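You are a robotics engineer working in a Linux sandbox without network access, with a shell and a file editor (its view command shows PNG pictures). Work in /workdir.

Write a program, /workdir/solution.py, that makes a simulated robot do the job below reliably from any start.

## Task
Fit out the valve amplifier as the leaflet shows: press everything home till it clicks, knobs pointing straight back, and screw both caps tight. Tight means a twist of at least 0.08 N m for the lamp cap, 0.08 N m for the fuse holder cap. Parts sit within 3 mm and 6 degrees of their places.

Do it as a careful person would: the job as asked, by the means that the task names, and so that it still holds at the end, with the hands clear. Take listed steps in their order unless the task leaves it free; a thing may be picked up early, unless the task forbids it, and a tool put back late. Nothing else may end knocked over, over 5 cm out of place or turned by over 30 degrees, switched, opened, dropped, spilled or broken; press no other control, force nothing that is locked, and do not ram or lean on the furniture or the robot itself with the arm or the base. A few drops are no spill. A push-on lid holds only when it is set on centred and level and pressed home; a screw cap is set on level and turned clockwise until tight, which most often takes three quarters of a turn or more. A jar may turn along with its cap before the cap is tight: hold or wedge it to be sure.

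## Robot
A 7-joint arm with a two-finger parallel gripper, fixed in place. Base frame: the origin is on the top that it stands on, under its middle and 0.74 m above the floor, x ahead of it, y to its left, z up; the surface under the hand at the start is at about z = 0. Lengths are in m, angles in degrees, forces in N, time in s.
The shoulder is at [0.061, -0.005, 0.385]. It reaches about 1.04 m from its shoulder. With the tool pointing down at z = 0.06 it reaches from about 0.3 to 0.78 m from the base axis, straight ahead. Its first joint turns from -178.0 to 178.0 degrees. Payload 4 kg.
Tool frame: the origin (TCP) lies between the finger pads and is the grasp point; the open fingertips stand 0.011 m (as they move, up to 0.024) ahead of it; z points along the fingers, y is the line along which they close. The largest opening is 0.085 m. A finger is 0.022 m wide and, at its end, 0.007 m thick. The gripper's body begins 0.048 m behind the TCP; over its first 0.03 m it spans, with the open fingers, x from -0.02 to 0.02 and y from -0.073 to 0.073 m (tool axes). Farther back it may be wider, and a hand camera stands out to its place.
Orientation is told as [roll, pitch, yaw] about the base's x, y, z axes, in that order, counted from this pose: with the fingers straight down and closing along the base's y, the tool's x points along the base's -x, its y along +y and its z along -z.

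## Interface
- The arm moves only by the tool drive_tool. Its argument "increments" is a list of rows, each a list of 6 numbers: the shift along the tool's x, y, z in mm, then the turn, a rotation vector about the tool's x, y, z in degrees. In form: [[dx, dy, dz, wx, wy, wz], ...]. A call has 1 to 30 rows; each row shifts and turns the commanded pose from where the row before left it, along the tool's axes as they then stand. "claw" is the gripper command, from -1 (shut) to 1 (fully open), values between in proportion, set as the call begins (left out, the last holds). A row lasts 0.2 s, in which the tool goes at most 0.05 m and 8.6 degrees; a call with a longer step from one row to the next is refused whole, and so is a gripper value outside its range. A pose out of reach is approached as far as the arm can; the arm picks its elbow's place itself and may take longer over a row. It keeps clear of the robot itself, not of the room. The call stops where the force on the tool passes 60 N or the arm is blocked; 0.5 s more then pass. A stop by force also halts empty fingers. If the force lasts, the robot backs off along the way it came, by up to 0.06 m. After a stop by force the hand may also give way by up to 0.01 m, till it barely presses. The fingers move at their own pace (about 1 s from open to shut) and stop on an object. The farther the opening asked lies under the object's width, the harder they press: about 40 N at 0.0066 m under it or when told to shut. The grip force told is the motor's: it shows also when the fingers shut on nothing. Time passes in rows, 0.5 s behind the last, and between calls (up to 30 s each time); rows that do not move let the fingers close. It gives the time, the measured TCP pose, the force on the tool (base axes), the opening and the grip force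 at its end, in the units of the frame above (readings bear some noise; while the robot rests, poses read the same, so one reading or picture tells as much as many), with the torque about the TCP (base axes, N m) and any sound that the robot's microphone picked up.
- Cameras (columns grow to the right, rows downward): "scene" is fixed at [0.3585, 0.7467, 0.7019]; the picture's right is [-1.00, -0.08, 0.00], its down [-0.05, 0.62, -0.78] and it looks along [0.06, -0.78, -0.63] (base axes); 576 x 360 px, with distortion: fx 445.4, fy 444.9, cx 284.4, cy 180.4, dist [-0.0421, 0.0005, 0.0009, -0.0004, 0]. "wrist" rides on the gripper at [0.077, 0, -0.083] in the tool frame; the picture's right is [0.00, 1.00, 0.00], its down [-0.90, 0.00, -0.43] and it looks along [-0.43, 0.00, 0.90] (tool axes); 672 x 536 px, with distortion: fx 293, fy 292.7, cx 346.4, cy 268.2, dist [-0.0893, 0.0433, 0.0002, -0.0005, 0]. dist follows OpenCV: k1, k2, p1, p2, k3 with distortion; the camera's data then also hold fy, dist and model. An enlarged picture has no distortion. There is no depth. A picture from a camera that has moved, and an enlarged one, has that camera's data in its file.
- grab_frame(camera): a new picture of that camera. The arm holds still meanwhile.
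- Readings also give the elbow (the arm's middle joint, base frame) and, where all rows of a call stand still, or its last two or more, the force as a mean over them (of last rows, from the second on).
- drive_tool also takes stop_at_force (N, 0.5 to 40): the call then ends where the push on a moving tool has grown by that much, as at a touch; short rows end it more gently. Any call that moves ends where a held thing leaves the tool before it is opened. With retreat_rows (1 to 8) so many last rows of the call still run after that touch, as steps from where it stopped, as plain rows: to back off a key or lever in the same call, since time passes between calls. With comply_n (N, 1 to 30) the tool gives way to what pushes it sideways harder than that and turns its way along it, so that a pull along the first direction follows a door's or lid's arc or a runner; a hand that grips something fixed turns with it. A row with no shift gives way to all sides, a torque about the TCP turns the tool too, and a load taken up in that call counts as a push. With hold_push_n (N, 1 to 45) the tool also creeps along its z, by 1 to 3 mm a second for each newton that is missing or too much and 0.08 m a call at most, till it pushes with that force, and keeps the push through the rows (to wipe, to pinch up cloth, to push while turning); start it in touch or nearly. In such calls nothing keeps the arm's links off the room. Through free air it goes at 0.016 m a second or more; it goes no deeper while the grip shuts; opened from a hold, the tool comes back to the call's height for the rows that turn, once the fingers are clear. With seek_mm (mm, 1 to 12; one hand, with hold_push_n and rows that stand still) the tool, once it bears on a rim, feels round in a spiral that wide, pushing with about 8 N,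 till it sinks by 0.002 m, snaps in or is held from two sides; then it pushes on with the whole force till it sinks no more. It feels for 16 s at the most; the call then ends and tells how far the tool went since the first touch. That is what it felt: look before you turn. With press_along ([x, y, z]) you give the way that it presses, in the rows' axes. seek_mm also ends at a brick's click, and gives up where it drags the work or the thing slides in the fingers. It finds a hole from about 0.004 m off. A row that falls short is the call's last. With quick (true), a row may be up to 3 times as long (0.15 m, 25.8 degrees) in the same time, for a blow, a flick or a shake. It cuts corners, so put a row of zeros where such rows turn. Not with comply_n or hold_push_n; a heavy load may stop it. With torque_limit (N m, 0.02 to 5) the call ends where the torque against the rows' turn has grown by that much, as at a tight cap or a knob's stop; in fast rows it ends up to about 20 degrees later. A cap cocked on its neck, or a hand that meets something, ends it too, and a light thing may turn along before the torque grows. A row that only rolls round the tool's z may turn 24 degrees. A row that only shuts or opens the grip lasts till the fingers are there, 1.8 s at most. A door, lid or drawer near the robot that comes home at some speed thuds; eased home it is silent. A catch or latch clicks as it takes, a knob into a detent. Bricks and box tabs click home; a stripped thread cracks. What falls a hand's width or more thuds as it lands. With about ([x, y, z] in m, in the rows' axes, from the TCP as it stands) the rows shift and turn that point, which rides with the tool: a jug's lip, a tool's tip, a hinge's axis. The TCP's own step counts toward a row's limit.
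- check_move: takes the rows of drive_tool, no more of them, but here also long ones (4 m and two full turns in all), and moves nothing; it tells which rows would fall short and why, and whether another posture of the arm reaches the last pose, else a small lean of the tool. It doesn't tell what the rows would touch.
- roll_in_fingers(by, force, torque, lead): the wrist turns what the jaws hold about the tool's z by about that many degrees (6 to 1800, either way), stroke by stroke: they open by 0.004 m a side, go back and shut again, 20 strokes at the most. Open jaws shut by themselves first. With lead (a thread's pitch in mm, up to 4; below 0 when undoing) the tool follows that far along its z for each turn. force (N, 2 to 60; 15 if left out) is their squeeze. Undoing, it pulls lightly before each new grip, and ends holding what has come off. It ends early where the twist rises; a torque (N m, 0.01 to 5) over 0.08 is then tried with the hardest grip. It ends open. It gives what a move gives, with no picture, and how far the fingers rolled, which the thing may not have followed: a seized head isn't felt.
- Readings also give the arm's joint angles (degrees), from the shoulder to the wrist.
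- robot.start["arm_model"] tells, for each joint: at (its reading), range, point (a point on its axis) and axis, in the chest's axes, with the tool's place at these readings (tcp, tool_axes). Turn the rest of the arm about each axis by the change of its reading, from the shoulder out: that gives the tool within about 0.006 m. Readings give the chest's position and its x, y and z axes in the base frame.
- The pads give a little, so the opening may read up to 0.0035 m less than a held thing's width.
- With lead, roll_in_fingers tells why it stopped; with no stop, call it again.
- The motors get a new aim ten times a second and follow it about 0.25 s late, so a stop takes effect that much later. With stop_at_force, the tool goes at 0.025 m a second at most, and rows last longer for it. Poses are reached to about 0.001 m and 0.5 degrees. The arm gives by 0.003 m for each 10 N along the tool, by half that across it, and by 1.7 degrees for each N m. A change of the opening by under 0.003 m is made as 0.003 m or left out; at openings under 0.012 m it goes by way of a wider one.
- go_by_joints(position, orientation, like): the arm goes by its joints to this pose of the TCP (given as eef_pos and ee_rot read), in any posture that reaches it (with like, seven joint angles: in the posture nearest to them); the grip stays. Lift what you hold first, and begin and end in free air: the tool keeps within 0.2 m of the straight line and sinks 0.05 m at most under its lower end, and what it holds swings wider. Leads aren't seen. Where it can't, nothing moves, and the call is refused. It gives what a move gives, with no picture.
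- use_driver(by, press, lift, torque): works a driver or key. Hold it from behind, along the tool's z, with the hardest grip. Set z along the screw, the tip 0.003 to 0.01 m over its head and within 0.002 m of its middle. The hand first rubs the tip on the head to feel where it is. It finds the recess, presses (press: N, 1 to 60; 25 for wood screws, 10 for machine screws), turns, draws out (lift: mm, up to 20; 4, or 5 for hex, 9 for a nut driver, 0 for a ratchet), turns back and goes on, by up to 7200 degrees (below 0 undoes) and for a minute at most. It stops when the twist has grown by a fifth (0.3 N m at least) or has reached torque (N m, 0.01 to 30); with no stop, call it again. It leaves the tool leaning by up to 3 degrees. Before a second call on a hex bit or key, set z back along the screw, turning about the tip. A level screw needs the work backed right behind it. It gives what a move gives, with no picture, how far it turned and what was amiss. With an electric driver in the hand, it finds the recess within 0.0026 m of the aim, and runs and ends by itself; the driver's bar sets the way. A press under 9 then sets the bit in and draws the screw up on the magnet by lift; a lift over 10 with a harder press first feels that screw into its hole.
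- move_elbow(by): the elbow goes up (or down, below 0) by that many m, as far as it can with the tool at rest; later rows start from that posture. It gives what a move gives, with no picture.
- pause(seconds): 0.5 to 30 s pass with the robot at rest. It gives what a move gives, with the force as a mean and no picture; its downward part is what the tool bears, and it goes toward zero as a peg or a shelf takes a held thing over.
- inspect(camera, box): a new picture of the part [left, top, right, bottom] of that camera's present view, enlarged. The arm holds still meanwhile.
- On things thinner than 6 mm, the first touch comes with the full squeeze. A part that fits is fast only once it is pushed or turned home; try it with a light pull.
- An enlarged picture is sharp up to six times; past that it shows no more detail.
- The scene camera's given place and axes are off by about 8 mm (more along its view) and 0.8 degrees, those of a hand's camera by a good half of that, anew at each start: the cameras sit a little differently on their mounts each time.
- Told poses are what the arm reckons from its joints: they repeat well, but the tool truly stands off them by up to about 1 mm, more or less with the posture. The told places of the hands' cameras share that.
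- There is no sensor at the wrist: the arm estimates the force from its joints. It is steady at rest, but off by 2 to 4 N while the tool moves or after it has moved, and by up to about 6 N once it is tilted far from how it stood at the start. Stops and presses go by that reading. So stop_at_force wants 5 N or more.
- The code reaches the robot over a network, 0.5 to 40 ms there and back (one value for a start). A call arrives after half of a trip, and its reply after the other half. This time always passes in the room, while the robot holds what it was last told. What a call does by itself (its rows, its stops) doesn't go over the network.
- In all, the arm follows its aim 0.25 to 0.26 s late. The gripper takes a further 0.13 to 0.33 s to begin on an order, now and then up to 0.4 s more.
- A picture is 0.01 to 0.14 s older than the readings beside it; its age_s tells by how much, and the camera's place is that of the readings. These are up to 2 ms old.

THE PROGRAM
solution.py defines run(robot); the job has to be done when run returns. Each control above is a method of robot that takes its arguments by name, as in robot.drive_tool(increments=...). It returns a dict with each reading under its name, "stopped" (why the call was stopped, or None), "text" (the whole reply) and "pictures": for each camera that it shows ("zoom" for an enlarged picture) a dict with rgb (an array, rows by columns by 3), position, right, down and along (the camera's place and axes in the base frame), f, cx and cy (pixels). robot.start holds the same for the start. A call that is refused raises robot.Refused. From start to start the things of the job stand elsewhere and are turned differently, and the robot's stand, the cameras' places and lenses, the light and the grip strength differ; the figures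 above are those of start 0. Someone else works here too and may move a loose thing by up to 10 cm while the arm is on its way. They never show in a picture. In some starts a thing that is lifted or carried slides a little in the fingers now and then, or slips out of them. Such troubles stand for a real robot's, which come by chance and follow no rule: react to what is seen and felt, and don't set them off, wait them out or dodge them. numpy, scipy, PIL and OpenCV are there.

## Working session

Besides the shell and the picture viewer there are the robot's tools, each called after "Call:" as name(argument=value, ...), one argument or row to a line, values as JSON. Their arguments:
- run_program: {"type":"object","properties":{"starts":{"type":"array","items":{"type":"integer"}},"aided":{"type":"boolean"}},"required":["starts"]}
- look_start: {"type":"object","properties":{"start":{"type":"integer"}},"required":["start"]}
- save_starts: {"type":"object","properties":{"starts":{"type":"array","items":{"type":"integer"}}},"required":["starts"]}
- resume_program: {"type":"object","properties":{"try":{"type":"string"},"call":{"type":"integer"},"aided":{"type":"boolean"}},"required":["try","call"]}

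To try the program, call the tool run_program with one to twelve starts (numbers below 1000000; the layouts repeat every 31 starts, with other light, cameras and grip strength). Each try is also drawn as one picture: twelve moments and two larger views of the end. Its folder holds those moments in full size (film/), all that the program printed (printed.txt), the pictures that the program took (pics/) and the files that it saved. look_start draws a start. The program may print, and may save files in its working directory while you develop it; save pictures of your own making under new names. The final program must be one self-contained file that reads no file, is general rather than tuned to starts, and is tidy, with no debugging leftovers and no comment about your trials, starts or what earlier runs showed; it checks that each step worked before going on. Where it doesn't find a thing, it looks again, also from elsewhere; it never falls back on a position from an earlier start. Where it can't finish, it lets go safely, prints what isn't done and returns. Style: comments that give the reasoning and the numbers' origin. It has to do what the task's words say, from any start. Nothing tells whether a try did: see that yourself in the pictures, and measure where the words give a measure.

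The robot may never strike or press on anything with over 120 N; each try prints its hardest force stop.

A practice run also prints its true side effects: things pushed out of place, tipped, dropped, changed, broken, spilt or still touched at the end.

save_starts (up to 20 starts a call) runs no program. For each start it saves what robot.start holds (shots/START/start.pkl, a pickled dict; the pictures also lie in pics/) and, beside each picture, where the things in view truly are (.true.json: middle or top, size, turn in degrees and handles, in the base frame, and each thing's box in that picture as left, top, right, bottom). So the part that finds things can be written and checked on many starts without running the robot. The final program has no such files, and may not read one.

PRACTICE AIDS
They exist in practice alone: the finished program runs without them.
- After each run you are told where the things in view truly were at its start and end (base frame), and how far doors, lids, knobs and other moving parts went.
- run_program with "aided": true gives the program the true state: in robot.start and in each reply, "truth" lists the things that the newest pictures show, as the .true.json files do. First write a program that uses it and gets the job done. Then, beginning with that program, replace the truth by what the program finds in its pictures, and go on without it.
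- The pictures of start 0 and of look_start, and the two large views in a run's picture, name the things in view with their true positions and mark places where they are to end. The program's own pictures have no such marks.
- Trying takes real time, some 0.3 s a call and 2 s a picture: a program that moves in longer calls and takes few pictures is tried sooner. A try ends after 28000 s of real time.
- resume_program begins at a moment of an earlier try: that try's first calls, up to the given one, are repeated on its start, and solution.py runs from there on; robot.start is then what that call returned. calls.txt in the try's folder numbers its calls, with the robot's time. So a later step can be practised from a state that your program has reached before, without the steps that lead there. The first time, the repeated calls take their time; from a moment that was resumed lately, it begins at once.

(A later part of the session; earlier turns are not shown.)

```bash
cd /workdir; cat src/10*.py src/20*.py src/25*.py src/30*.py
```

```text
import collections
import contextlib
import functools
import itertools
from dataclasses import dataclass, field

import cv2
import numpy as np
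from scipy.spatial.transform import Rotation

MM = 1e-3
X, Y, UP = np.eye(3)
POINTING_DOWN = np.diag([-1.0, 1.0, -1.0])  # the tool's axes at roll = pitch = yaw = 0


class Trouble(Exception):
    """A step did not work out. Around `place`, if given, things may not be as they were."""

    def __init__(self, what, place=None):
        super().__init__(what)
        self.place = place


class Dropped(Trouble):
    """The part in the hand has slipped out."""


class Hopeless(Exception):
    """The job cannot be finished."""


# --------------------------------------------------------------------------------------
# Geometry. Lengths are in m and angles in degrees, save in tables marked as mm.
# --------------------------------------------------------------------------------------

def dot(a, b):
    return np.einsum("...i,...i->...", a, b)


def norm(v):
    return np.sqrt(dot(v, v))


def unit(v):
    v = np.asarray(v, float)
    return v / np.maximum(norm(v), 1e-12)[..., None]


def apply(rot, v):
    return np.einsum("...ij,...j->...i", rot, v)


def turn(rotvec):
    """Rotation matrices for rotation vectors, in any array shape."""
    rotvec = np.array(rotvec, float)
    flat = Rotation.from_rotvec(rotvec.reshape(-1, 3), degrees=True).as_matrix()
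    return flat.reshape(rotvec.shape + (3,))


def about(axis, angle):
    """Rotation matrices about one unit axis, for an array of angles."""
    angle = np.radians(angle)[..., None, None]
    cross = np.cross(np.eye(3), axis)
    return np.eye(3) + np.sin(angle) * cross + (1 - np.cos(angle)) * (cross @ cross)


def rotvec_of(rot):
    return Rotation.from_matrix(rot).as_rotvec(degrees=True)


def heading(angle):
    a = np.radians(angle)
    return np.stack([np.cos(a), np.sin(a), 0 * a], -1)


def bearing(v):
    v = np.asarray(v)
    return np.degrees(np.arctan2(v[..., 1], v[..., 0]))


def wrap(angle):
    return (angle + 180) % 360 - 180


def angle_between(a, b):
    return np.degrees(np.arccos(np.clip(dot(unit(a), unit(b)), -1, 1)))


def frame_along(axis):
    """Axes whose z is `axis`; x and y stay as near the base's as a plain tilt leaves them."""
    side = np.cross(UP, axis)
    side = np.where(norm(side)[..., None] < 1e-9, X, side)
    return turn(unit(side) * angle_between(UP, axis)[..., None])


def least_turn(a, b):
    """The smallest rotation that takes one direction into another."""
    return turn(unit(np.cross(a, b)) * angle_between(a, b))


def grid(*axes):
    """All combinations of the given values, one flat array for each argument."""
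    return [a.ravel() for a in np.meshgrid(*[np.asarray(a, float) for a in axes], indexing="ij")]


class Pose:
    """A place and its axes, or an array of them."""

    def __init__(self, pos=(0, 0, 0), rot=np.eye(3)):
        pos, rot = np.asarray(pos, float), np.asarray(rot, float)
        shape = np.broadcast_shapes(pos.shape[:-1], rot.shape[:-2])
        self.pos = np.broadcast_to(pos, shape + (3,))
        self.rot = np.broadcast_to(rot, shape + (3, 3))

    def __matmul__(self, other):
        return Pose(self.pos + apply(self.rot, other.pos), self.rot @ other.rot)

    def __getitem__(self, index):
        return Pose(self.pos[index], self.rot[index])

    def __len__(self):
        return len(self.pos)

    def __bool__(self):
        return True

    @property
    def axis(self):
        return self.rot[..., 2]

    @property
    def yaw(self):
        return bearing(self.rot[..., 0])

    def inverse(self):
        back = np.swapaxes(self.rot, -1, -2)
        return Pose(-apply(back, self.pos), back)

    def shifted(self, by):
        return Pose(self.pos + by, self.rot)

    def turned(self, rot, pivot):
        return Pose(pivot + apply(rot, self.pos - pivot), rot @ self.rot)

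    def place(self, points):
        """Points given in these axes, in the outer ones (for an array of poses: pose by point)."""
        points = np.asarray(points, float)
        pos = self.pos if points.ndim == 1 else self.pos[..., None, :]
        return points @ np.swapaxes(self.rot, -1, -2) + pos

    def local(self, points):
        return (points - self.pos) @ self.rot

    def toward(self, other, share):
        """Poses at these shares of the straight way to another pose."""
        share = np.asarray(share, float)[..., None]
        return Pose(self.pos + share * (other.pos - self.pos),
                    self.rot @ turn(share * rotvec_of(self.rot.T @ other.rot)))


HALF_TURN = Pose(rot=about(UP, 180.0))


def level_pose(x, y, z, yaw):
    return Pose(np.stack(np.broadcast_arrays(x, y, z), -1), about(UP, yaw))


# --------------------------------------------------------------------------------------
# The arm's links and the hand's shape
# --------------------------------------------------------------------------------------

# Link lengths and sideways offsets follow from the joint axes in robot.start["arm_model"].
SHOULDER = np.array([0.060, 0.0, 0.385])
UPPER_ARM, FOREARM, WRIST_TO_TCP = 0.4208, 0.3143, 0.3098
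SHOULDER_ASIDE, ELBOW_ASIDE = -0.0118, 0.0128
# The joints' ranges, less some room for corrections. The elbow (joint 4, 145 degrees) keeps
# the wrist 0.245 m from the shoulder, so places near the base need a leaning tool.
JOINT_LIMIT = np.array([165, 118, 165, 142, 160, 110, 165])


def tool_pose(q):
    """The tool's pose at these joint angles."""
    q = np.moveaxis(np.asarray(q, float), -1, 0)
    shoulder = about(UP, q[0]) @ about(Y, q[1])
    upper = shoulder @ about(UP, -q[2])
    fore = upper @ about(Y, q[3])
    rot = fore @ about(UP, -q[4]) @ about(Y, q[5]) @ about(UP, 180 - q[6])
    return Pose(SHOULDER + SHOULDER_ASIDE * shoulder[..., 1] + upper @ [0, ELBOW_ASIDE, UPPER_ARM]
                + FOREARM * fore[..., 2] + WRIST_TO_TCP * rot[..., 2], rot)


def all_postures(tool, swivels):
    """Joint angles for tool poses: (pose, choice, joint), with joint 3 at each of `swivels` and
    the wrist bent either way; and how awkward each is (infinite where it is out of range)."""
    wrist = (tool.pos - WRIST_TO_TCP * tool.axis - SHOULDER)[..., None, :]
    s3, c3 = np.sin(np.radians(swivels)), np.cos(np.radians(swivels))
    # The wrist's distance from the shoulder is a * cos(q4) + b * sin(q4) + a constant.
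    a, b = 2 * UPPER_ARM * FOREARM, -2 * SHOULDER_ASIDE * FOREARM * s3
    rest = (dot(wrist, wrist) - UPPER_ARM ** 2 - FOREARM ** 2 - SHOULDER_ASIDE ** 2
            - ELBOW_ASIDE ** 2 - 2 * SHOULDER_ASIDE * ELBOW_ASIDE * c3)
    q4 = np.arctan2(b, a) + np.arccos(np.clip(rest / np.hypot(a, b), -1, 1))
    ahead = FOREARM * np.sin(q4) * c3 + ELBOW_ASIDE * s3
    aside = SHOULDER_ASIDE + ELBOW_ASIDE * c3 - FOREARM * np.sin(q4) * s3
    out = np.sqrt(np.maximum(dot(wrist[..., :2], wrist[..., :2]) - aside ** 2, 0))
    q1 = bearing(wrist) - np.degrees(np.arctan2(aside, out))
    q2 = np.degrees(np.arctan2(out, wrist[..., 2])
                    - np.arctan2(ahead, UPPER_ARM + FOREARM * np.cos(q4)))
    q3, q4 = swivels + 0 * q4, np.degrees(q4)
    fore = about(UP, q1) @ about(Y, q2) @ about(UP, -q3) @ about(Y, q4)
    m = np.swapaxes(fore, -1, -2) @ tool.rot[..., None, :, :]
    q5, q6 = -bearing(m[..., 2]), angle_between(m[..., 2], UP)
    q7 = 180 - np.degrees(np.arctan2(m[..., 2, 1], -m[..., 2, 0]))
    q = wrap(np.concatenate([np.stack([q1, q2, q3, q4, q5, q6, q7], -1),
                             np.stack([q1, q2, q3, q4, q5 + 180, -q6, q7 + 180], -1)], -2))
    # A straight wrist is harmless while joint 6 can still pitch the tool (joint 5 near 0).
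    nimble = np.hypot(np.sin(np.radians(q[..., 5])), 0.4 * np.cos(np.radians(q[..., 4])))
    room = JOINT_LIMIT - np.abs(q)
    cost = ((q[..., 2] / 40) ** 2 + (q[..., 4] / 110) ** 2 + 4 * np.maximum(0, 0.4 - nimble)
            + (np.minimum(q[..., 5] + 30, 0) / 50) ** 2  # rows rarely bend the wrist far backward
            + (np.maximum(0, 1 - room[..., 3:] / [6, 25, 25, 25]) ** 2).sum(-1))
    fine = (room > 0).all(-1) & (q[..., 3] > 15) & (nimble > 0.2) & (np.tile(out, 2) > 0.05)
    return q, np.where(fine, cost, np.inf)


def posture(tool, near=None):
    """The handiest joint angles for tool poses, and their cost; `near` favours like angles."""
    q, cost = all_postures(tool, np.array([0, 5, -5, 11, -11, 19, -19, 29, -29, 41, -41, 55, -55.]))
    if near is not None:
        cost = cost + norm((q - near) * [1, 1, 1, 1, 1, 1, 0.4]) / 60
    best = cost.argmin(-1)[..., None]
    return (np.take_along_axis(q, best[..., None], -2)[..., 0, :],
            np.take_along_axis(cost, best, -1)[..., 0])


def tip_reach(width):
    """How far the fingertips stand ahead of the TCP: they swing on links 57.5 mm long, which
    gives the 11 mm (open) to 24 mm (nearly shut) that the robot's description names."""
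    return np.sqrt(0.0575 ** 2 - (width / 2 - 0.0057) ** 2) - 0.033


def hand_blocks(width):
    """The hand as convex blocks: (corners in the tool's frame, spacing of test points).
    Sizes in mm, from the robot's description and from pictures of the hand."""
    gap, tip = width / 2 / MM, tip_reach(width) / MM
    swing = np.arcsin(37 / 57.5) - np.arcsin((gap - 5.7) / 57.5)
    knuckle_y, knuckle_z = 30.6 + 31.8 * np.cos(swing - 0.13), -83.5 + 31.8 * np.sin(swing - 0.13)
    finger = [  # two cross-sections each: (half width in x, least y, greatest y, z); spacing
        ((11, gap, gap + 7, tip), (11, gap, gap + 7.5, tip - 11), 3.7),
        ((11, gap, gap + 12, tip - 11), (11, gap, gap + 15, tip - 34), 6),
        ((14, gap, gap + 17, tip - 34), (14, gap + 2, gap + 31, tip - 46), 8),
        ((20, gap + 1, gap + 14, tip - 41), (20, 6, 22, -78), 11),
        ((14, gap + 18, gap + 31, tip - 48), (14, knuckle_y - 7, knuckle_y + 9, knuckle_z - 6), 11)]
    blocks = []
    for (near, far, spacing), side in itertools.product(finger, (1, -1)):
        blocks.append(([(x * half, side * y, z) for half, low, high, z in (near, far)
                        for y in (low, high) for x in (-1, 1)], spacing))
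    for (xs, ys, zs), spacing in [
            (((-20, 20), (-42, 42), (-62, -90)), 13),     # palm
            (((-36, 36), (-38, 38), (-80, -140)), 16),    # the gripper's round base
            (((-54, -36), (-16, 16), (-84, -120)), 12),   # plug opposite the camera
            (((36, 66), (-8, 8), (-88, -118)), 14),       # camera's bracket
            (((62, 99), (-15, 15), (-76, -113)), 12),     # camera
            (((36, 76), (-47, 47), (-140, -182)), 20)]:   # housing on the wrist
        blocks.append(([(x, y, z) for z in zs for y in ys for x in xs], spacing))
    return [(np.array(corners, float) * MM, spacing * MM) for corners, spacing in blocks]


def clustered(balls, size=20):
    """Balls (x, y, z, radius) in compact groups of equal size, by halving again and again."""
    if len(balls) <= size:
        return np.resize(balls, (1, size, 4))
    balls = balls[balls[:, np.ptp(balls[:, :3], axis=0).argmax()].argsort()]
    half = size * -(-len(balls) // (2 * size))
    return np.concatenate([clustered(balls[:half], size), clustered(balls[half:], size)])


@functools.lru_cache(64)
def hand_balls(width):
    """Groups of balls that cover the hand and the wrist, for tests of clearance.
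    Coarser blocks get larger balls, so that nothing slips through between them."""
    balls = []
    for corners, spacing in hand_blocks(width):
        cube = corners.reshape(2, 2, 2, 3)
        counts = [int(np.ceil(norm(np.diff(cube, axis=k)).max() / spacing)) + 1 for k in range(3)]
        shares = np.stack(grid(*[np.linspace(0, 1, n) for n in counts]), -1)
        shares = shares[((shares == 0) | (shares == 1)).any(1)]
        weights = [np.stack([1 - s, s], -1) for s in shares.T]
        points = np.einsum("na,nb,nc,abcd->nd", *weights, cube)
        balls.append(np.c_[points, np.full(len(points), max(0, spacing - 4 * MM) / 4)])
    wrist = [(0, 0, -z, 0.048) for z in np.arange(0.16, 0.28, 0.025)] + [(0, 0, -WRIST_TO_TCP, 0.075)]
    return np.concatenate([clustered(np.vstack(balls)), clustered(np.array(wrist))])


# --------------------------------------------------------------------------------------
# Pictures
# --------------------------------------------------------------------------------------

# The wrist camera as it is told, in the tool's frame (columns: right, down, along).
CAMERA_MOUNT = Pose([0.077, 0, -0.083], about(Y, -25.47) @ about(UP, 90))

# Colours are judged after the chassis's cream plate has been balanced to PLATE_RGB. A hue is
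# 100 * log(red / green) and 100 * log(blue / green); shade moves it along the line given here.
PLATE_RGB = np.array([175, 170, 137])
HUES = {"grey": ((-7, 4), (5, -12)), "brass": ((10, -62), (38, -160)), "rust": ((40, -42), (55, -65)),
        "red": ((75, 0), (170, 0)), "bench": ((13, -32), (40, -88)), "rack": ((18, -19), (33, -48)),
        "felt": ((-19, -22), (-45, -17)), "cloth": ((-21, 24), (-65, 70)),
        "maroon": ((28, 0), (55, -15)), "plate": ((3, -24), (8, -32))}
GREY, BRASS, RUST, RED, WOOD, BLACK = range(6)  # a picture's tints; wood is bench or rack
HUE_RANGE = 170


@functools.cache
def hue_table():
    """For each hue, how like it is to each of HUES (0 to 1)."""
    steps = np.arange(-HUE_RANGE, HUE_RANGE + 1)
    hues = np.stack(np.meshgrid(steps, steps, indexing="ij"), -1)[:, :, None]
    start, end = np.moveaxis(np.array(list(HUES.values()), float), 1, 0)
    share = np.clip(dot(hues - start, end - start) / dot(end - start, end - start), 0, 1)
    likeness = np.exp(-norm(hues - start - share[..., None] * (end - start)) / 3)
    return (likeness / likeness.sum(-1, keepdims=True)).astype(np.float32)


def sample(image, px):
    """Bilinear samples of an image at pixel places of any array shape; 0 outside it."""
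    flat = px.reshape(-1, 2).astype(np.float32)
    padded = np.zeros((-(-max(len(flat), 1) // 256) * 256, 2), np.float32)
    padded[:len(flat)] = flat
    values = cv2.remap(image, padded.reshape(-1, 256, 2), None, cv2.INTER_LINEAR)
    return values.reshape(len(padded), -1)[:len(flat)].reshape(px.shape[:-1] + image.shape[2:])


@dataclass
class Calibration:
    mount_error: Pose = field(default_factory=Pose)  # takes the told camera pose to the true one
    plate_rgb: tuple = tuple(PLATE_RGB)              # the plate's colour in today's light

    def balanced(self, rgb):
        return (rgb * (PLATE_RGB / self.plate_rgb)).astype(np.float32)

    def likeness(self, rgb):
        """How like each of HUES these colours are."""
        logs = 100 * np.log(self.balanced(rgb) + 5)  # the 5 keeps grain from colouring dark places
        red, blue = (np.clip(logs[..., k] - logs[..., 1], -HUE_RANGE, HUE_RANGE).round().astype(int)
                     for k in (0, 2))
        return hue_table()[red + HUE_RANGE, blue + HUE_RANGE]


class Picture:
    """A picture from the wrist camera, taken with the fingers `width` apart. What it shows
    within `margin` of the fingers is not used."""

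    def __init__(self, data, calibration, width, margin=3 * MM):
        self.rgb, self.calibration = np.asarray(data["rgb"]), calibration
        axes = np.stack([data["right"], data["down"], data["along"]], -1)
        self.told = Pose(data["position"], Rotation.from_matrix(axes).as_matrix())
        self.tool = self.told @ CAMERA_MOUNT.inverse()
        self.focal = np.array([data["f"], data.get("fy", data["f"])])
        self.centre = np.array([data["cx"], data["cy"]]) - 0.5  # told from the pixels' corners
        self.dist = np.array(data.get("dist", np.zeros(5)), float)
        self.size = np.array(self.rgb.shape[1::-1])
        hand = self.covered([self.tool.place(corners) for corners, _ in hand_blocks(width)[:12]], margin)
        self.open = np.pad(255 * (1 - hand)[4:-4, 4:-4], 4)
        tone = self.tone()
        dx, dy = (cv2.Sobel(tone, -1, *order, scale=1 / 8) for order in ((1, 0), (0, 1)))
        self.tensor = np.dstack([dot(dx, dx), dot(dx, dy), dot(dy, dy)])
        self.grain = max(float(np.median(np.sqrt(self.tensor[..., 0] + self.tensor[..., 2]))), 0.03)

    @property
    def pose(self):
        return self.told @ self.calibration.mount_error

    def tone(self):
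        """The square root of the brightness, which evens out edges in shade and in glare."""
        return cv2.GaussianBlur(np.sqrt(self.rgb.astype(np.float32)), (0, 0), 0.7)

    def tints(self):
        """For each pixel, how grey, brass, rust, red, wood and black it is (0 to 255)."""
        rgb = cv2.GaussianBlur(self.rgb.astype(np.float32), (0, 0), 0.8)
        like = self.calibration.likeness(rgb)
        black = like[..., GREY] * np.clip((85 - self.calibration.balanced(rgb)[..., 1]) / 30, 0, 1)
        wood = like[..., WOOD] + like[..., WOOD + 1]
        return (255 * np.dstack([like[..., :WOOD], wood, black])).astype(np.uint8)

    def project(self, points, pose=None):
        local = (pose or self.pose).local(points)
        xy = np.clip(local[..., :2] / np.maximum(local[..., 2:], 1e-3), -3, 3)
        if self.dist.any():
            k1, k2, p1, p2 = self.dist[:4]
            r2 = np.minimum(dot(xy, xy), 3)[..., None]
            xy = xy * (1 + k1 * r2 + k2 * r2 ** 2 + 2 * (xy @ [p2, p1])[..., None]) + r2 * [p2, p1]
        return xy * self.focal + self.centre

    def pixel_size(self, point):
        return self.pose.local(point)[..., 2] / self.focal[0]

    def covered(self, bodies, margin):
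        """Which pixels show one of these convex bodies, each given by its corners."""
        mask = np.zeros(self.rgb.shape[:2], np.uint8)
        for corners in bodies:
            points = (corners[:, None] + margin * np.vstack([np.eye(3), -np.eye(3)])).reshape(-1, 3)
            px = self.project(points[self.pose.local(points)[:, 2] > 5 * MM])
            if len(px) > 2:
                cv2.fillConvexPoly(mask, cv2.convexHull(px.round().astype(np.int32)), 1)
        return mask

    def shows(self, px):
        return sample(self.open, px) == 255

    def colours(self, points):
        """The colours of those points that lie in the picture."""
        px = self.project(points)
        return sample(self.rgb, px[self.shows(px)])


# --------------------------------------------------------------------------------------
# Solids, for tests of clearance and of sight
# --------------------------------------------------------------------------------------

def outside(*gaps):
    """Signed distance from the gaps to a solid's faces along its own axes."""
    return (np.sqrt(sum(np.maximum(gap, 0) ** 2 for gap in gaps))
            + np.minimum(functools.reduce(np.maximum, gaps), 0))


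def coordinates(pose, points):
    """The x, y and z of points in a pose's axes, as three arrays."""
    local = pose.rot.T @ points.reshape(-1, 3).T - (pose.pos @ pose.rot)[:, None]
    return local.reshape((3,) + points.shape[:-1])


class Box:
    def __init__(self, frame, low, high):
        """`low` and `high` are opposite corners in the frame's axes, in mm."""
        low, high = np.array(low) * MM, np.array(high) * MM
        self.pose, self.half = frame @ Pose((low + high) / 2), (high - low) / 2
        self.top = self.pose.pos[2] + self.half[2]

    def distance(self, points):
        return outside(*(np.abs(c) - half for c, half in zip(coordinates(self.pose, points), self.half)))

    def corners(self):
        return self.pose.place(np.stack(grid(*[(-1, 1)] * 3), -1) * self.half)


class Rod:
    def __init__(self, frame, x, y, radius, low, high):
        """A cylinder along the frame's z, in mm."""
        self.pose = frame @ Pose(np.array([x, y, (low + high) / 2]) * MM)
        self.half = np.array([radius, (high - low) / 2]) * MM

    def distance(self, points):
        x, y, z = coordinates(self.pose, points)
        return outside(np.sqrt(x * x + y * y) - self.half[0], np.abs(z) - self.half[1])

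    def corners(self):
        around, end = grid(range(0, 360, 30), (-1, 1))
        return self.pose.place(self.half[0] * heading(around) + np.outer(end, UP) * self.half[1])


class Turned:
    def __init__(self, frame, radii, heights):
        """A shape turned about the frame's z, in mm. Its distances are rough but right in sign."""
        self.pose, self.radii, self.heights = frame, radii * MM, heights * MM

    def distance(self, points):
        (x, y, z), half = coordinates(self.pose, points), self.heights[-1] / 2
        return outside(np.hypot(x, y) - np.interp(z, self.heights, self.radii), np.abs(z - half) - half)


def distance_to(solids, points):
    return functools.reduce(np.minimum, (solid.distance(points) for solid in solids),
                            np.full(points.shape[:-1], np.inf))


def clearance(solids, poses, groups, enough=15 * MM, hopeless=-np.inf):
    """The least gap between the solids and groups of balls that ride with each of the poses.
    Gaps above `enough` or below `hopeless` are not worked out exactly."""
    gaps = np.full(len(poses), enough)
    if not len(poses):
        return gaps
    middles = groups[..., :3].mean(1)
    spans = (norm(groups[..., :3] - middles[:, None]) + groups[..., 3]).max(1)
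    middles, centre = poses.place(middles), poses.pos.mean(0)
    low, high = middles.min(0), middles.max(0)  # of each group over all poses
    for solid in sorted(solids, key=lambda solid: solid.distance(centre)):
        near = np.flatnonzero(solid.distance((low + high) / 2) - norm(high - low) / 2 - spans < enough)
        open_poses = np.flatnonzero(gaps > hopeless)
        if len(near) and len(open_poses):
            rough = solid.distance(middles[open_poses[:, None], near])
            gaps[open_poses] = np.minimum(gaps[open_poses], (rough + spans[near]).min(1))
            pose, group = np.nonzero(rough - spans[near] < gaps[open_poses, None])
            pose, group = open_poses[pose], near[group]
            exact = solid.distance(poses[pose].place(groups[group, :, :3])) - groups[group, :, 3]
            np.minimum.at(gaps, pose, exact.min(1))
    return gaps


def in_sight(solids, points, eye):
    """Whether no solid stands between the points and the eye. Low things hide only what is close."""
    steps = np.array([2.5, 4, 6, 9, 13, 18, 24, 31, 40, 50, 62, 76]) * MM
    way = points[:, None] + unit(eye - points)[:, None] * steps[:, None]
    middle = way.reshape(-1, 3).mean(0)
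    span = norm(way - middle).max()
    return distance_to([s for s in solids if s.distance(middle) < span], way).min(1) > -0.3 * MM


# --------------------------------------------------------------------------------------
# The things of the job. All sizes are in mm, measured in pictures from several sides.
# --------------------------------------------------------------------------------------

def ring(x, y, z, radius, spacing):
    """Points and tangents of a level circle, given in mm."""
    out = heading(np.linspace(0, 360, max(12, int(2 * np.pi * radius / spacing)), endpoint=False))
    return (np.array([x, y, z]) + radius * out) * MM, np.cross(UP, out)


def rectangle(x, y, z, length, width, spacing):
    """Points and tangents of a level rectangle about (x, y), given in mm."""
    points, tangents = [], []
    for along, across, run, off in ((X, Y, length, width), (Y, X, width, length)):
        steps = np.linspace(2 - run / 2, run / 2 - 2, max(2, int(run / spacing)))[:, None]
        for side in (-1, 1):
            points.append(np.array([x, y, z]) + steps * along + side * off / 2 * across)
            tangents.append(np.tile(along, (len(steps), 1)))
    return np.vstack(points) * MM, np.vstack(tangents)


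def joined(edges):
    return tuple(np.vstack(column) for column in zip(*edges))


@dataclass(eq=False)
class Fixture:
    """Something that stands on the bench and holds parts. Its frame lies on the bench top."""
    name: str
    hue: str      # of its main face
    top: float    # height of its main face
    size: tuple   # length and width
    edges: tuple  # points and tangents of the edges that pictures show
    boxes: list = field(default_factory=list)  # (low corner, high corner)
    rods: list = field(default_factory=list)   # (x, y, radius, bottom, top)

    def slabs(self, pose):
        x, y = np.array(self.size) / 2
        return [Box(pose, *box) for box in [((-x, -y, 0), (x, y, self.top))] + self.boxes]

    def solids(self, pose):
        return self.slabs(pose) + [Rod(pose, *rod) for rod in self.rods]

    def face(self, pose):
        """Points all over the main face."""
        x, y = grid(*[np.arange(8 - side / 2, side / 2 - 7, 6) for side in self.size])
        return pose.place(np.c_[x, y, 0 * x + self.top] * MM)


# The chassis: x runs from the GAIN end to the FUSE end, y to the back (the transformers' side).
SHAFTS = [(-155 + 44 * i, -68) for i in range(6)]
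PREAMP_SOCKETS = [(-150, -2), (-95, -2), (-40, -2)]
BIG_SOCKETS = [(25, -2), (87, -2), (150, -2)]
LAMP_HOLDER, FUSE_HOLDER = (115, -68), (162, -68)
CHASSIS = Fixture(
    "chassis", "plate", 52, (380, 200),
    joined([rectangle(0, 0, 52, 372, 192, 5)]
           + [ring(*at, *zr, 3) for at in PREAMP_SOCKETS for zr in ((52, 16.4), (70, 11.8))]
           + [ring(*at, *zr, 3) for at in BIG_SOCKETS for zr in ((52, 20), (64.4, 16), (62.8, 10.4))]
           + [ring(*at, 63.6, 3, 2) for at in SHAFTS]
           + [ring(*LAMP_HOLDER, *zr, 3) for zr in ((58, 11), (66, 8), (64.8, 5.2))]
           + [ring(*FUSE_HOLDER, *zr, 3) for zr in ((52, 10.5), (68, 10.5), (76, 7))]
           + [ring(-60, 68, 101.6, 16.4, 3)]
           + [ring(x, y, 52.5, 3, 2) for x in (-180, 180) for y in (-90, 90)]),
    boxes=[((-18, 47, 52), (48, 94, 108)), ((85, 44, 52), (165, 96, 114))],
    rods=([(*at, 12.3, 52, 70) for at in PREAMP_SOCKETS] + [(*at, 16, 52, 64.5) for at in BIG_SOCKETS]
          + [(*at, 3, 52, 65) for at in SHAFTS] + [(-60, 68, 16.5, 52, 102)]
          + [(*LAMP_HOLDER, 11, 52, 58), (*LAMP_HOLDER, 8, 52, 66),
             (*FUSE_HOLDER, 10.5, 52, 68), (*FUSE_HOLDER, 7, 52, 76)]))

# The felt tray, with a drilled block for the fuse and the bulb at its front.
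FUSE_HOLE, BULB_HOLE = (30, -72), (70, -72)
TRAY = Fixture("tray", "felt", 8, (196, 186),
               joined([rectangle(0, 0, 8, 192, 182, 4), rectangle(50, -72, 18, 76, 28, 3)]),
               boxes=[((12, -86, 8), (88, -58, 18))])

# The wooden rack for the valves, with the small holes at its front.
SMALL_HOLES = [(x, -32) for x in (-60, 0, 60)]
LARGE_HOLES = [(x, 30) for x in (-60, 0, 60)]
RACK = Fixture("rack", "rack", 20, (176, 124), rectangle(0, 0, 20, 176, 124, 3))

# The leaflet stands behind the chassis and leans back. Its frame is at the middle of its foot.
LEAFLET_FACE, LEAFLET_HALF, LEAFLET_HEIGHT = Pose(rot=about(X, -28.4)), 210, 301


def leaflet_solid(pose, margin):
    return Box(pose @ LEAFLET_FACE, (-LEAFLET_HALF - margin, -margin, 0),
               (LEAFLET_HALF + margin, 60 + margin, LEAFLET_HEIGHT + margin / 4))
```

```bash
cd /workdir; cat src/35*.py src/40*.py
```

```text
def contour(profile, spacing):
    """Points along a turned shape's profile, with their normals: radius, height, outward, upward."""
    corners, points = np.array(profile, float), []
    for a, b in zip(corners, corners[1:]):
        count = int(np.ceil(norm(b - a) / spacing))
        points += [(*(a + (b - a) * (k + 0.5) / count), *(unit(b - a)[::-1] * [1, -1])) for k in range(count)]
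    return np.array(points)


def creases(profile, spacing):
    """Points and tangents of a profile's blunt corners, and the normals of the faces on either side."""
    corners, rings = np.array(profile, float), [np.zeros((4, 0, 3))]
    for a, b, c in zip(corners, corners[1:], corners[2:]):
        if 0.5 < unit(b - a) @ unit(c - b) < 0.99:
            points, tangents = ring(0, 0, b[1], b[0], spacing)
            rings.append([points, tangents, *(rise * np.cross(tangents, UP) - run * UP
                                              for run, rise in (unit(b - a), unit(c - b)))])
    return np.concatenate(rings, 1)


@dataclass(eq=False)
class Kind:
    """A kind of part. All are turned shapes; a part's frame has its origin at the foot (the end
    that goes in) and z toward the top. A knob's x is its pointer."""
    name: str
    profile: list  # (radius, height) from the foot to the top
    rims: list     # (radius, height) of the circles that show as edges
    bands: list    # (tint, from height, to height)
    hole: tuple = None  # the rim that alone tells the ends apart, where the other end is plain black
    core: list = ()     # the profile of what is opaque, if the rest is glass

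    def __post_init__(self):
        self.radii, self.heights = np.array(self.profile, float).T
        self.length, self.radius = self.heights[-1], self.radii.max()
        self.spacing = self.radius / 5
        self.rim_edges = joined([ring(0, 0, z, r, self.spacing) for r, z in self.rims])
        outlines = [profile for profile in (self.profile, self.core) if profile]
        flanks = np.vstack([contour(profile, self.spacing) for profile in outlines])
        self.flanks = np.unique(flanks[(flanks[:, 2] > 0.3) & (flanks[:, 0] > 0)], axis=0)
        self.creases = np.concatenate([creases(profile, self.spacing) for profile in outlines], 1)
        skin = []  # points and normals all over the surface, and the band that each is in
        for r, z, outward, upward in contour([(0, 0), *self.profile, (0, self.length)], self.spacing):
            points = ring(0, 0, z, r, self.spacing)[0]
            band = next((k for k, (_, low, high) in enumerate(self.bands) if low <= z <= high), -1)
            skin.append((points, unit(points * [1, 1, 0]) * outward + UP * upward,
                         np.full((len(points), 1), band)))
        self.skin = joined(skin)
        levels = np.unique(np.r_[self.heights, np.arange(0, self.length, 7)])
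        self.hull = np.vstack([ring(0, 0, z, self.radius_at(z - 1e-6, z + 1e-6), 7)[0] for z in levels])
        self.balls = clustered(np.c_[self.hull, np.zeros(len(self.hull))])

    def radius_at(self, *heights):
        return np.max([np.interp(z, self.heights, self.radii, 0, 0) for z in heights], 0)

    def solids(self, pose):
        """Cylinders that enclose the part, one from each step of the profile to the next."""
        steps = [0, *self.heights[1:][np.diff(self.heights) == 0], self.length]
        return [Rod(pose, 0, 0, self.radius_at(*np.linspace(low + 0.1, high - 0.1, 9)), low, high)
                for low, high in zip(steps, steps[1:])]

    def shape(self, pose=Pose()):
        return Turned(pose, self.radii, self.heights)

    def opaque(self, pose):
        return Turned(pose, *np.array(self.core or self.profile, float).T)

    def edges(self, eye):
        """Points and tangents of the rims, and of the outline as an eye there sees it."""
        points, tangents, below, above = self.creases
        on_outline = dot(below, eye - points) * dot(above, eye - points) < 0
        r, z, outward, upward = self.flanks.T
        facing = (r - upward / outward * (eye[2] / MM - z)) / max(norm(eye[:2]) / MM, 1e-3)
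        r, z, outward, upward, facing = (a[np.abs(facing) < 0.9, None]
                                         for a in (r, z, outward, upward, facing))
        sides = [heading(bearing(eye) + way * np.degrees(np.arccos(facing[:, 0]))) for way in (1, -1)]
        return joined([self.rim_edges, (points[on_outline], tangents[on_outline])]
                      + [((r * side + z * UP) * MM, outward * UP - upward * side) for side in sides])


def large_valve(name, top, tint):
    """These differ only in length and in the tint of the base. In the glass are a dark anode between
    two mica discs, and a silvered dome."""
    base = [(9.8, 0), (9.8, 11), (16, 11), (16, 32)]
    return Kind(name, base + [(14.2, 32), (14.2, top - 9), (10, top - 3), (2, top)],
                [(16, 11.5), (16, 31.5), (12.6, 38.3), (12.6, top - 17.8)],
                [(tint, 11, 32), (GREY, 36, top)],
                core=base + [(0, 32), (0, 38), (7.2, 38), (7.2, top - 18), (0, top - 18), (0, top - 13.3),
                             (13.1, top - 13.3), (13.1, top - 9.3), (9.3, top - 3.8), (1, top - 1)])


KNOB = Kind("knob", [(12.2, 0), (12.2, 2.5), (10.3, 2.5), (10.1, 18)],
            [(12.2, 1.2), (10, 18)], [(BLACK, 0, 18)])
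FUSE = Kind("fuse", [(3.15, 0), (3.15, 32)],
            [(3.15, 0), (3.15, 6), (3.15, 26), (3.15, 32)], [(GREY, 0, 32)])
BULB = Kind("bulb", [(4.6, 0), (4.6, 13.5), (5, 13.5), (5.3, 15.5), (5.3, 21.5), (4.2, 25), (1.5, 26.5)],
            [(4.6, 0), (4.7, 13.5)], [(BRASS, 0, 13), (GREY, 14, 26.5)])
FUSE_CAP = Kind("fuse cap", [(10.4, 0), (10.4, 20.4)],
                [(10.4, 0), (7.3, 0), (10.2, 20.4)], [(BLACK, 0, 20.4)], hole=(7.3, 0))
LAMP_CAP = Kind("lamp cap", [(11.3, 0), (11.3, 22), (10.2, 22), (10, 24.5), (7.2, 28), (2, 30)],
                [(11.3, 0), (8.3, 0), (10.8, 22)], [(GREY, 0, 21), (RED, 22.5, 30)])
PREAMP = Kind("preamp valve", [(6.4, 0), (6.4, 7), (10.3, 7), (10.3, 47), (7.3, 52.3), (1.5, 55)],
              [(9.1, 14.2), (9.1, 36.5), (9.4, 41)], [(GREY, 12, 55)],
              core=[(0, 12), (8.5, 12), (8.5, 14), (5.2, 14), (5.2, 36), (0, 36), (0, 41), (9.4, 41),
                    (9.4, 46.3), (6.9, 51.6), (1, 54)])
SHIELD = Kind("shield", [(14.4, 0), (14.4, 62)],
              [(14.4, 0), (14.4, 62), (6, 62)], [(GREY, 0, 62)], hole=(6, 62))
POWER, RECTIFIER = large_valve("power valve", 81, BLACK), large_valve("rectifier", 91, RUST)


@dataclass(eq=False)
class Seat:
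    """A place for a part on a fixture. The heights are those of the part's foot."""
    kind: Kind
    fixture: Fixture
    at: tuple
    mouth: float  # where it begins to go in or on
    snug: float   # where it stops going by itself
    home: float   # where it ends up


# The job, in the leaflet's order. The heights were felt out with the parts in the hand.
SEATS = ([Seat(KNOB, CHASSIS, at, 65, 56.3, 55) for at in SHAFTS]
         + [Seat(FUSE, CHASSIS, FUSE_HOLDER, 76, 52, 52), Seat(BULB, CHASSIS, LAMP_HOLDER, 66, 53.3, 52),
            Seat(FUSE_CAP, CHASSIS, FUSE_HOLDER, 84, 71, 68.7),
            Seat(LAMP_CAP, CHASSIS, LAMP_HOLDER, 78, 61.1, 58.8)]
         + [Seat(PREAMP, CHASSIS, at, 70, 59, 53) for at in PREAMP_SOCKETS]
         + [Seat(SHIELD, CHASSIS, at, 108, 62, 52.3) for at in PREAMP_SOCKETS]
         + [Seat(kind, CHASSIS, at, 64.4, 61.9, 53.3)
            for kind, at in zip((POWER, POWER, RECTIFIER), BIG_SOCKETS)])
CAPS = (FUSE_CAP, LAMP_CAP)

# Where the parts are kept, unless they have toppled.
STORES = ([Seat(KNOB, TRAY, at, 8, 8, 8)
           for at in ((-68, 18), (-6, 18), (56, 18), (-56, -25), (6, -25), (68, -25))]
          + [Seat(FUSE, TRAY, FUSE_HOLE, 18, 8, 8), Seat(BULB, TRAY, BULB_HOLE, 18, 8, 8),
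             Seat(FUSE_CAP, TRAY, (-22, -70), 8, 8, 8), Seat(LAMP_CAP, TRAY, (-70, -70), 8, 8, 8)]
          + [Seat(SHIELD, TRAY, (x, 68), 8, 8, 8) for x in (-65, 0, 65)]
          + [Seat(PREAMP, RACK, at, 20, 13, 13) for at in SMALL_HOLES]
          + [Seat(kind, RACK, at, 20, 9, 9) for kind, at in zip((POWER, POWER, RECTIFIER), LARGE_HOLES)])


@dataclass(eq=False)
class Part:
    kind: Kind
    pose: Pose
    seat: Seat = None      # on the chassis, once it has been put there
    clicked: bool = False

    @property
    def middle(self):
        return self.pose.place([0, 0, self.kind.length / 2 * MM])

    @property
    def top(self):
        return self.pose.place([0, 0, self.kind.length * MM])

    @property
    def lying(self):
        return abs(self.pose.axis[2]) < 0.7

    @property
    def upright(self):
        return self.pose.axis[2] >= 0.7


# --------------------------------------------------------------------------------------
# Finding and fitting edges
# --------------------------------------------------------------------------------------

def edge_normals(picture, points, tangents, pose=None):
    """Pixel places of edge points, and the unit normals of the edges there."""
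    px = picture.project(points, pose)
    along = unit(picture.project(points + 0.1 * MM * tangents, pose) - px)
    return px, along[..., ::-1] * [1, -1]


def edge_strength(picture, px, normals):
    """How steeply the picture changes across the normals, less what it changes along the edges."""
    xx, xy, yy = np.moveaxis(sample(picture.tensor, px), -1, 0)
    nx, ny = np.moveaxis(normals, -1, 0)
    across = xx * nx * nx + 2 * xy * nx * ny + yy * ny * ny
    return np.sqrt(np.maximum(0, 3 * across - 2 * (xx + yy)))


class EdgeScan:
    """The edges that a picture shows within `reach` (mm) of a model's, along their normals."""

    def __init__(self, picture, state, x, edges, spread, reach):
        pose, camera = state(x, picture)
        points, tangents = edges(picture, pose)
        px, normals = edge_normals(picture, pose.place(points), tangents @ pose.rot.T, camera)
        seen = picture.shows(px)
        self.count = seen.sum()
        if self.count < 4:
            return
        points, px, normals = points[seen], px[seen], normals[seen]
        self.per_mm = MM / np.median(picture.pixel_size(pose.place(points)))
        self.reach = max(reach * self.per_mm, 1.5)
        offsets = np.arange(-np.ceil(self.reach + 1), np.ceil(self.reach + 1) + 0.1, 0.5)
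        strength = edge_strength(picture, px[:, None] + offsets[:, None] * normals[:, None],
                                 normals[:, None])
        before, here, after = strength[:, :-2], strength[:, 1:-1], strength[:, 2:]
        self.peaks = np.where((here > before) & (here >= after), here, 0)
        self.offsets = offsets[1:-1] + np.clip(
            0.25 * (after - before) / np.maximum(2 * here - before - after, 1e-9), -0.5, 0.5)
        self.weights = self.peaks ** 2 / (self.peaks ** 2 + (3 * picture.grain) ** 2)
        # Pixels that each point moves along its normal when a parameter changes by its spread.
        nudged = [state(x + step, picture) for step in np.diag(spread * 1e-3)]
        self.slopes = 1e3 * np.transpose([dot(picture.project(p.place(points), c) - px, normals)
                                          for p, c in nudged])

    def nearest(self):
        """For each point, the offset (pixels) of the best edge near it, and its weight (0 to 1)."""
        best = (np.sqrt(self.peaks) * np.exp(-(self.offsets / self.reach) ** 2)).argmax(1)
        return self.offsets[np.arange(self.count), best], self.weights[np.arange(self.count), best]

    def agreement(self, steps, within):
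        """For each step of the parameters, the weight of the points that land near an edge."""
        width = max(within * self.per_mm, 0.8) * 2
        columns = np.arange(self.weights.shape[1])
        near = np.minimum(self.weights[::2] @ np.exp(-((columns - columns[:, None]) / width) ** 2), 1)
        index = np.clip(2 * self.slopes[::2] @ steps.T + columns.mean() + 0.5, 0, columns[-1])
        return np.take_along_axis(near, index.astype(int), 1).sum(0)


def best_step(scans, size):
    """The step (in spreads) that lays most points on edges, by random trials that close in on the
    best ones. Unlike least squares it is not caught by streaks and flutes near the true edges."""
    random, steps = np.random.default_rng(0), np.zeros((1, size))
    for scatter, within in ((1, 0.9), (0.35, 0.6), (0.15, 0.4), (0.07, 0.3)):
        steps = np.resize(steps, (1500, size)) + scatter * random.normal(size=(1500, size))
        score = sum(scan.agreement(steps, within) for scan in scans)
        steps = steps[np.argsort(-score * np.exp(-0.01 * dot(steps, steps)))[:30]]
    return steps[0]


def fit_edges(pictures, state, edges, spread, reaches, search=False):
    """Fits a model's edges to pictures, by weighted least squares with ever smaller reach.

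    state(x, picture) gives the model's pose and the camera's for parameters x, which start at
    0 and are expected to stay within `spread`. edges(picture, pose) gives the points and
    tangents in sight, in the model's frame. `reaches` are the distances in mm that an edge may
    be off, round by round; with `search` the first round tries the whole spread.
    Returns x and the share of points that lie on an edge.
    """
    spread = np.asarray(spread, float)
    x, support = np.zeros(len(spread)), 0.0
    for number, reach in enumerate(reaches):
        scans = [EdgeScan(picture, state, x, edges, spread, reach) for picture in pictures]
        scans = [scan for scan in scans if scan.count >= 4]
        if not scans:
            return x, 0.0
        if search and number == 0:
            x = spread * best_step(scans, len(x))
            continue
        rows, gaps, weights, hits = [], [], [], []
        for scan in scans:
            offsets, weight = scan.nearest()
            # Neighbouring points share their errors, so each counts as good to 2/3 of the reach.
            rows.append(scan.slopes / (scan.reach / 1.5))
            gaps.append(offsets / (scan.reach / 1.5))
            weights.append(weight)
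            hits.append(weight * (np.abs(offsets) < max(0.4 * scan.per_mm, 1.0)))
        rows, gaps, weights = np.vstack(rows), np.concatenate(gaps), np.concatenate(weights)
        step = np.zeros(len(x))
        for _ in range(4):
            trusted = rows.T * (weights / (1 + (2 * (gaps - rows @ step)) ** 2))
            step = np.linalg.solve(trusted @ rows + np.eye(len(x)), trusted @ gaps - x / spread)
        x, support = x + step * spread, float(np.concatenate(hits).mean())
    return x, support


class Plan:
    """A level grid over part of the bench, onto which pictures are laid as if seen from above."""

    def __init__(self, middle, half, cell):
        self.middle, self.cell, self.low = middle, cell, middle[:2] - half
        self.count = int(round(2 * half / cell))
        steps = np.arange(self.count) * cell
        self.xy = self.low + np.stack(np.meshgrid(steps, steps), -1)

    def index(self, points):
        """Column and row (as fractions) of points."""
        return (np.asarray(points)[..., :2] - self.low) / self.cell

    def lay(self, picture, z):
        """The picture's tones on the level plane at this height, and where it shows that plane."""
        px = picture.project(np.dstack([self.xy, np.full(self.xy.shape[:2], z)]))
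        blur = 0.4 * self.cell / max(picture.pixel_size(np.r_[self.xy.mean((0, 1)), z]), 1e-5)
        tone = cv2.GaussianBlur(picture.tone(), (0, 0), np.clip(blur, 0.1, 3))
        return sample(tone, px), picture.shows(px)

    def edge_field(self, pictures, z):
        """Mean edge direction of the pictures on a plane, as a vector of twice the angle (so an
        edge's sign does not count). Its length nears 1 for any clear edge, whatever the contrast."""
        total, views = 0, 0
        for picture in pictures:
            tone, seen = self.lay(picture, z)
            seen = cv2.erode(seen.astype(np.uint8), np.ones((5, 5)))
            dx, dy = (cv2.Sobel(tone, -1, *order, scale=1 / 8) for order in ((1, 0), (0, 1)))
            xx, xy, yy = dot(dx, dx), dot(dx, dy), dot(dy, dy)
            total = total + np.dstack([xx - yy, 2 * xy]) * (seen / (xx + yy + 0.25 ** 2))[..., None]
            views = views + seen
        return (total / np.maximum(views, min(len(pictures), 1.5))[..., None]).astype(np.float32)

    def match(self, field, edges, yaws):
        """For each cell, the best agreement (up to 1) of a flat pattern of edges, and its yaw."""
        points, tangents = edges
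        half = int(norm(points[:, :2]).max() / self.cell) + 2
        best, best_yaw = np.full(field.shape[:2], -1, np.float32), np.zeros(field.shape[:2])
        for yaw in yaws:
            column, row = np.round((points @ about(UP, yaw).T)[:, :2] / self.cell).astype(int).T + half
            doubled = heading(2 * (bearing(tangents) + yaw + 90)) / len(points)
            score = 0
            for channel in range(2):
                kernel = np.zeros((2 * half + 1,) * 2, np.float32)
                np.add.at(kernel, (row, column), doubled[:, channel])
                score = score + cv2.filter2D(field[..., channel], -1, kernel,
                                             borderType=cv2.BORDER_CONSTANT)
            best_yaw[score > best] = yaw
            best = np.maximum(best, score)
        return best, best_yaw

    def peaks(self, score, apart, most):
        """Rows and columns of the highest cells that are at least `apart` from higher ones."""
        size = 2 * int(apart / self.cell) + 1
        rows, columns = np.nonzero((score == cv2.dilate(score, np.ones((size, size)))) & (score > 0))
        order = np.argsort(-score[rows, columns])[:most]
        return list(zip(rows[order], columns[order]))


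def moved_level(pose, x):
    """A pose shifted by x[:3] (mm) and turned about the upright by x[3]."""
    return Pose(pose.pos + x[:3] * MM, about(UP, x[3]) @ pose.rot)


def fixture_edges(fixture, others=()):
    """The `edges` function of fit_edges for a fixture; what is in sight is worked out once."""
    in_view = {}

    def edges(picture, pose):
        if picture not in in_view:
            in_view[picture] = in_sight(fixture.solids(pose) + list(others),
                                        pose.place(fixture.edges[0]), picture.pose.pos)
        return tuple(column[in_view[picture]] for column in fixture.edges)
    return edges


def fit_fixture(pictures, fixture, pose, others=(), shift=2.0):
    """A fixture's pose after fitting its edges, and the share of them that was found.
    Its place is known to about `shift` (mm) beforehand."""
    x, support = fit_edges(pictures, lambda x, picture: (moved_level(pose, x), picture.pose),
                           fixture_edges(fixture, others), [shift, shift, 0.05, shift / 2.5],
                           (3 * shift, shift / 2 + 0.5, 1, 0.6), search=True)
    return moved_level(pose, x), support


def face_share(pictures, fixture, pose):
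    """How much of a fixture's face has its own hue."""
    like = np.vstack([p.calibration.likeness(p.colours(fixture.face(pose))) for p in pictures])
    return like[:, list(HUES).index(fixture.hue)].sum() / max(len(like), 100)


def search_fixture(pictures, fixture, plan, bench, others=()):
    """The best-fitting pose of a fixture anywhere on the plan, and its support."""
    field = plan.edge_field(pictures, bench + fixture.top * MM)
    field = cv2.GaussianBlur(field, (0, 0), 0.8)
    low = np.abs(fixture.edges[0][:, 2] / MM - fixture.top) < 14
    score, yaws = plan.match(field, tuple(column[low] for column in fixture.edges), np.arange(0, 360, 2))
    poses = [level_pose(*plan.xy[cell], bench, yaws[cell]) for cell in plan.peaks(score, 0.02, 6)]
    # The chassis is the first thing sought, before colours can be judged.
    poses = [pose for pose in poses if fixture is CHASSIS or face_share(pictures, fixture, pose) > 0.4]
    fits = [fit_fixture(pictures, fixture, pose @ flip, others, 3)
            for pose in poses[:2] for flip in (Pose(), HALF_TURN)]
    return max(fits, key=lambda fit: fit[1], default=(None, 0))


def search_leaflet(pictures, row):
    """The leaflet's pose behind the chassis, or None: where pictures show paper just inside the
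    lower part of its outline and the bench just outside."""
    pose = row @ Pose([0, 0.19, 0])
    for step, count in ((12.0, 13), (3.0, 4)):
        steps = np.arange(-count, count + 1) * step
        x, y, yaw = grid(steps * MM, steps * MM, steps / 4)
        poses, score = pose @ level_pose(x, y, 0, yaw), 0
        foot, side = np.linspace(-0.9, 0.9, 12) * LEAFLET_HALF, np.linspace(20, 120, 6)
        inner, outer = ((poses @ LEAFLET_FACE).place(MM * np.array(
            [(x, 0, inset) for x in foot] + [(way * (LEAFLET_HALF - inset), 0, z) for z in side for way in (1, -1)]))
            for inset in (step + 1, -step - 1))
        for picture in pictures:
            tints = picture.tints * (picture.open[..., None] > 0)
            inside, beside = (sample(tints, picture.project(points)) / 255 for points in (inner, outer))
            score = np.maximum(score, (inside[..., GREY] - inside[..., BLACK]) * beside[..., WOOD])
        pose, support = poses[score.mean(1).argmax()], score.mean(1).max()
    return pose if support > 0.4 else None


def calibrate(pictures, chassis, others):
    """The camera's true place on its mount, and the chassis's pose, from pictures of the chassis
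    taken with the tool turned and leaning different ways. Also gives the edges' support."""
    def mount_error(x):
        return Pose(x[4:7] * MM, turn(x[7:10]))

    x, support = fit_edges(
        pictures, lambda x, picture: (moved_level(chassis, x), picture.told @ mount_error(x)),
        fixture_edges(CHASSIS, others), [10, 10, 0.1, 2, 5, 5, 5, 0.6, 0.6, 0.6],
        (12, 9, 7, 5, 4, 3, 2, 1.5, 1, 0.7, 0.5, 0.5))
    return mount_error(x), moved_level(chassis, x), support
```

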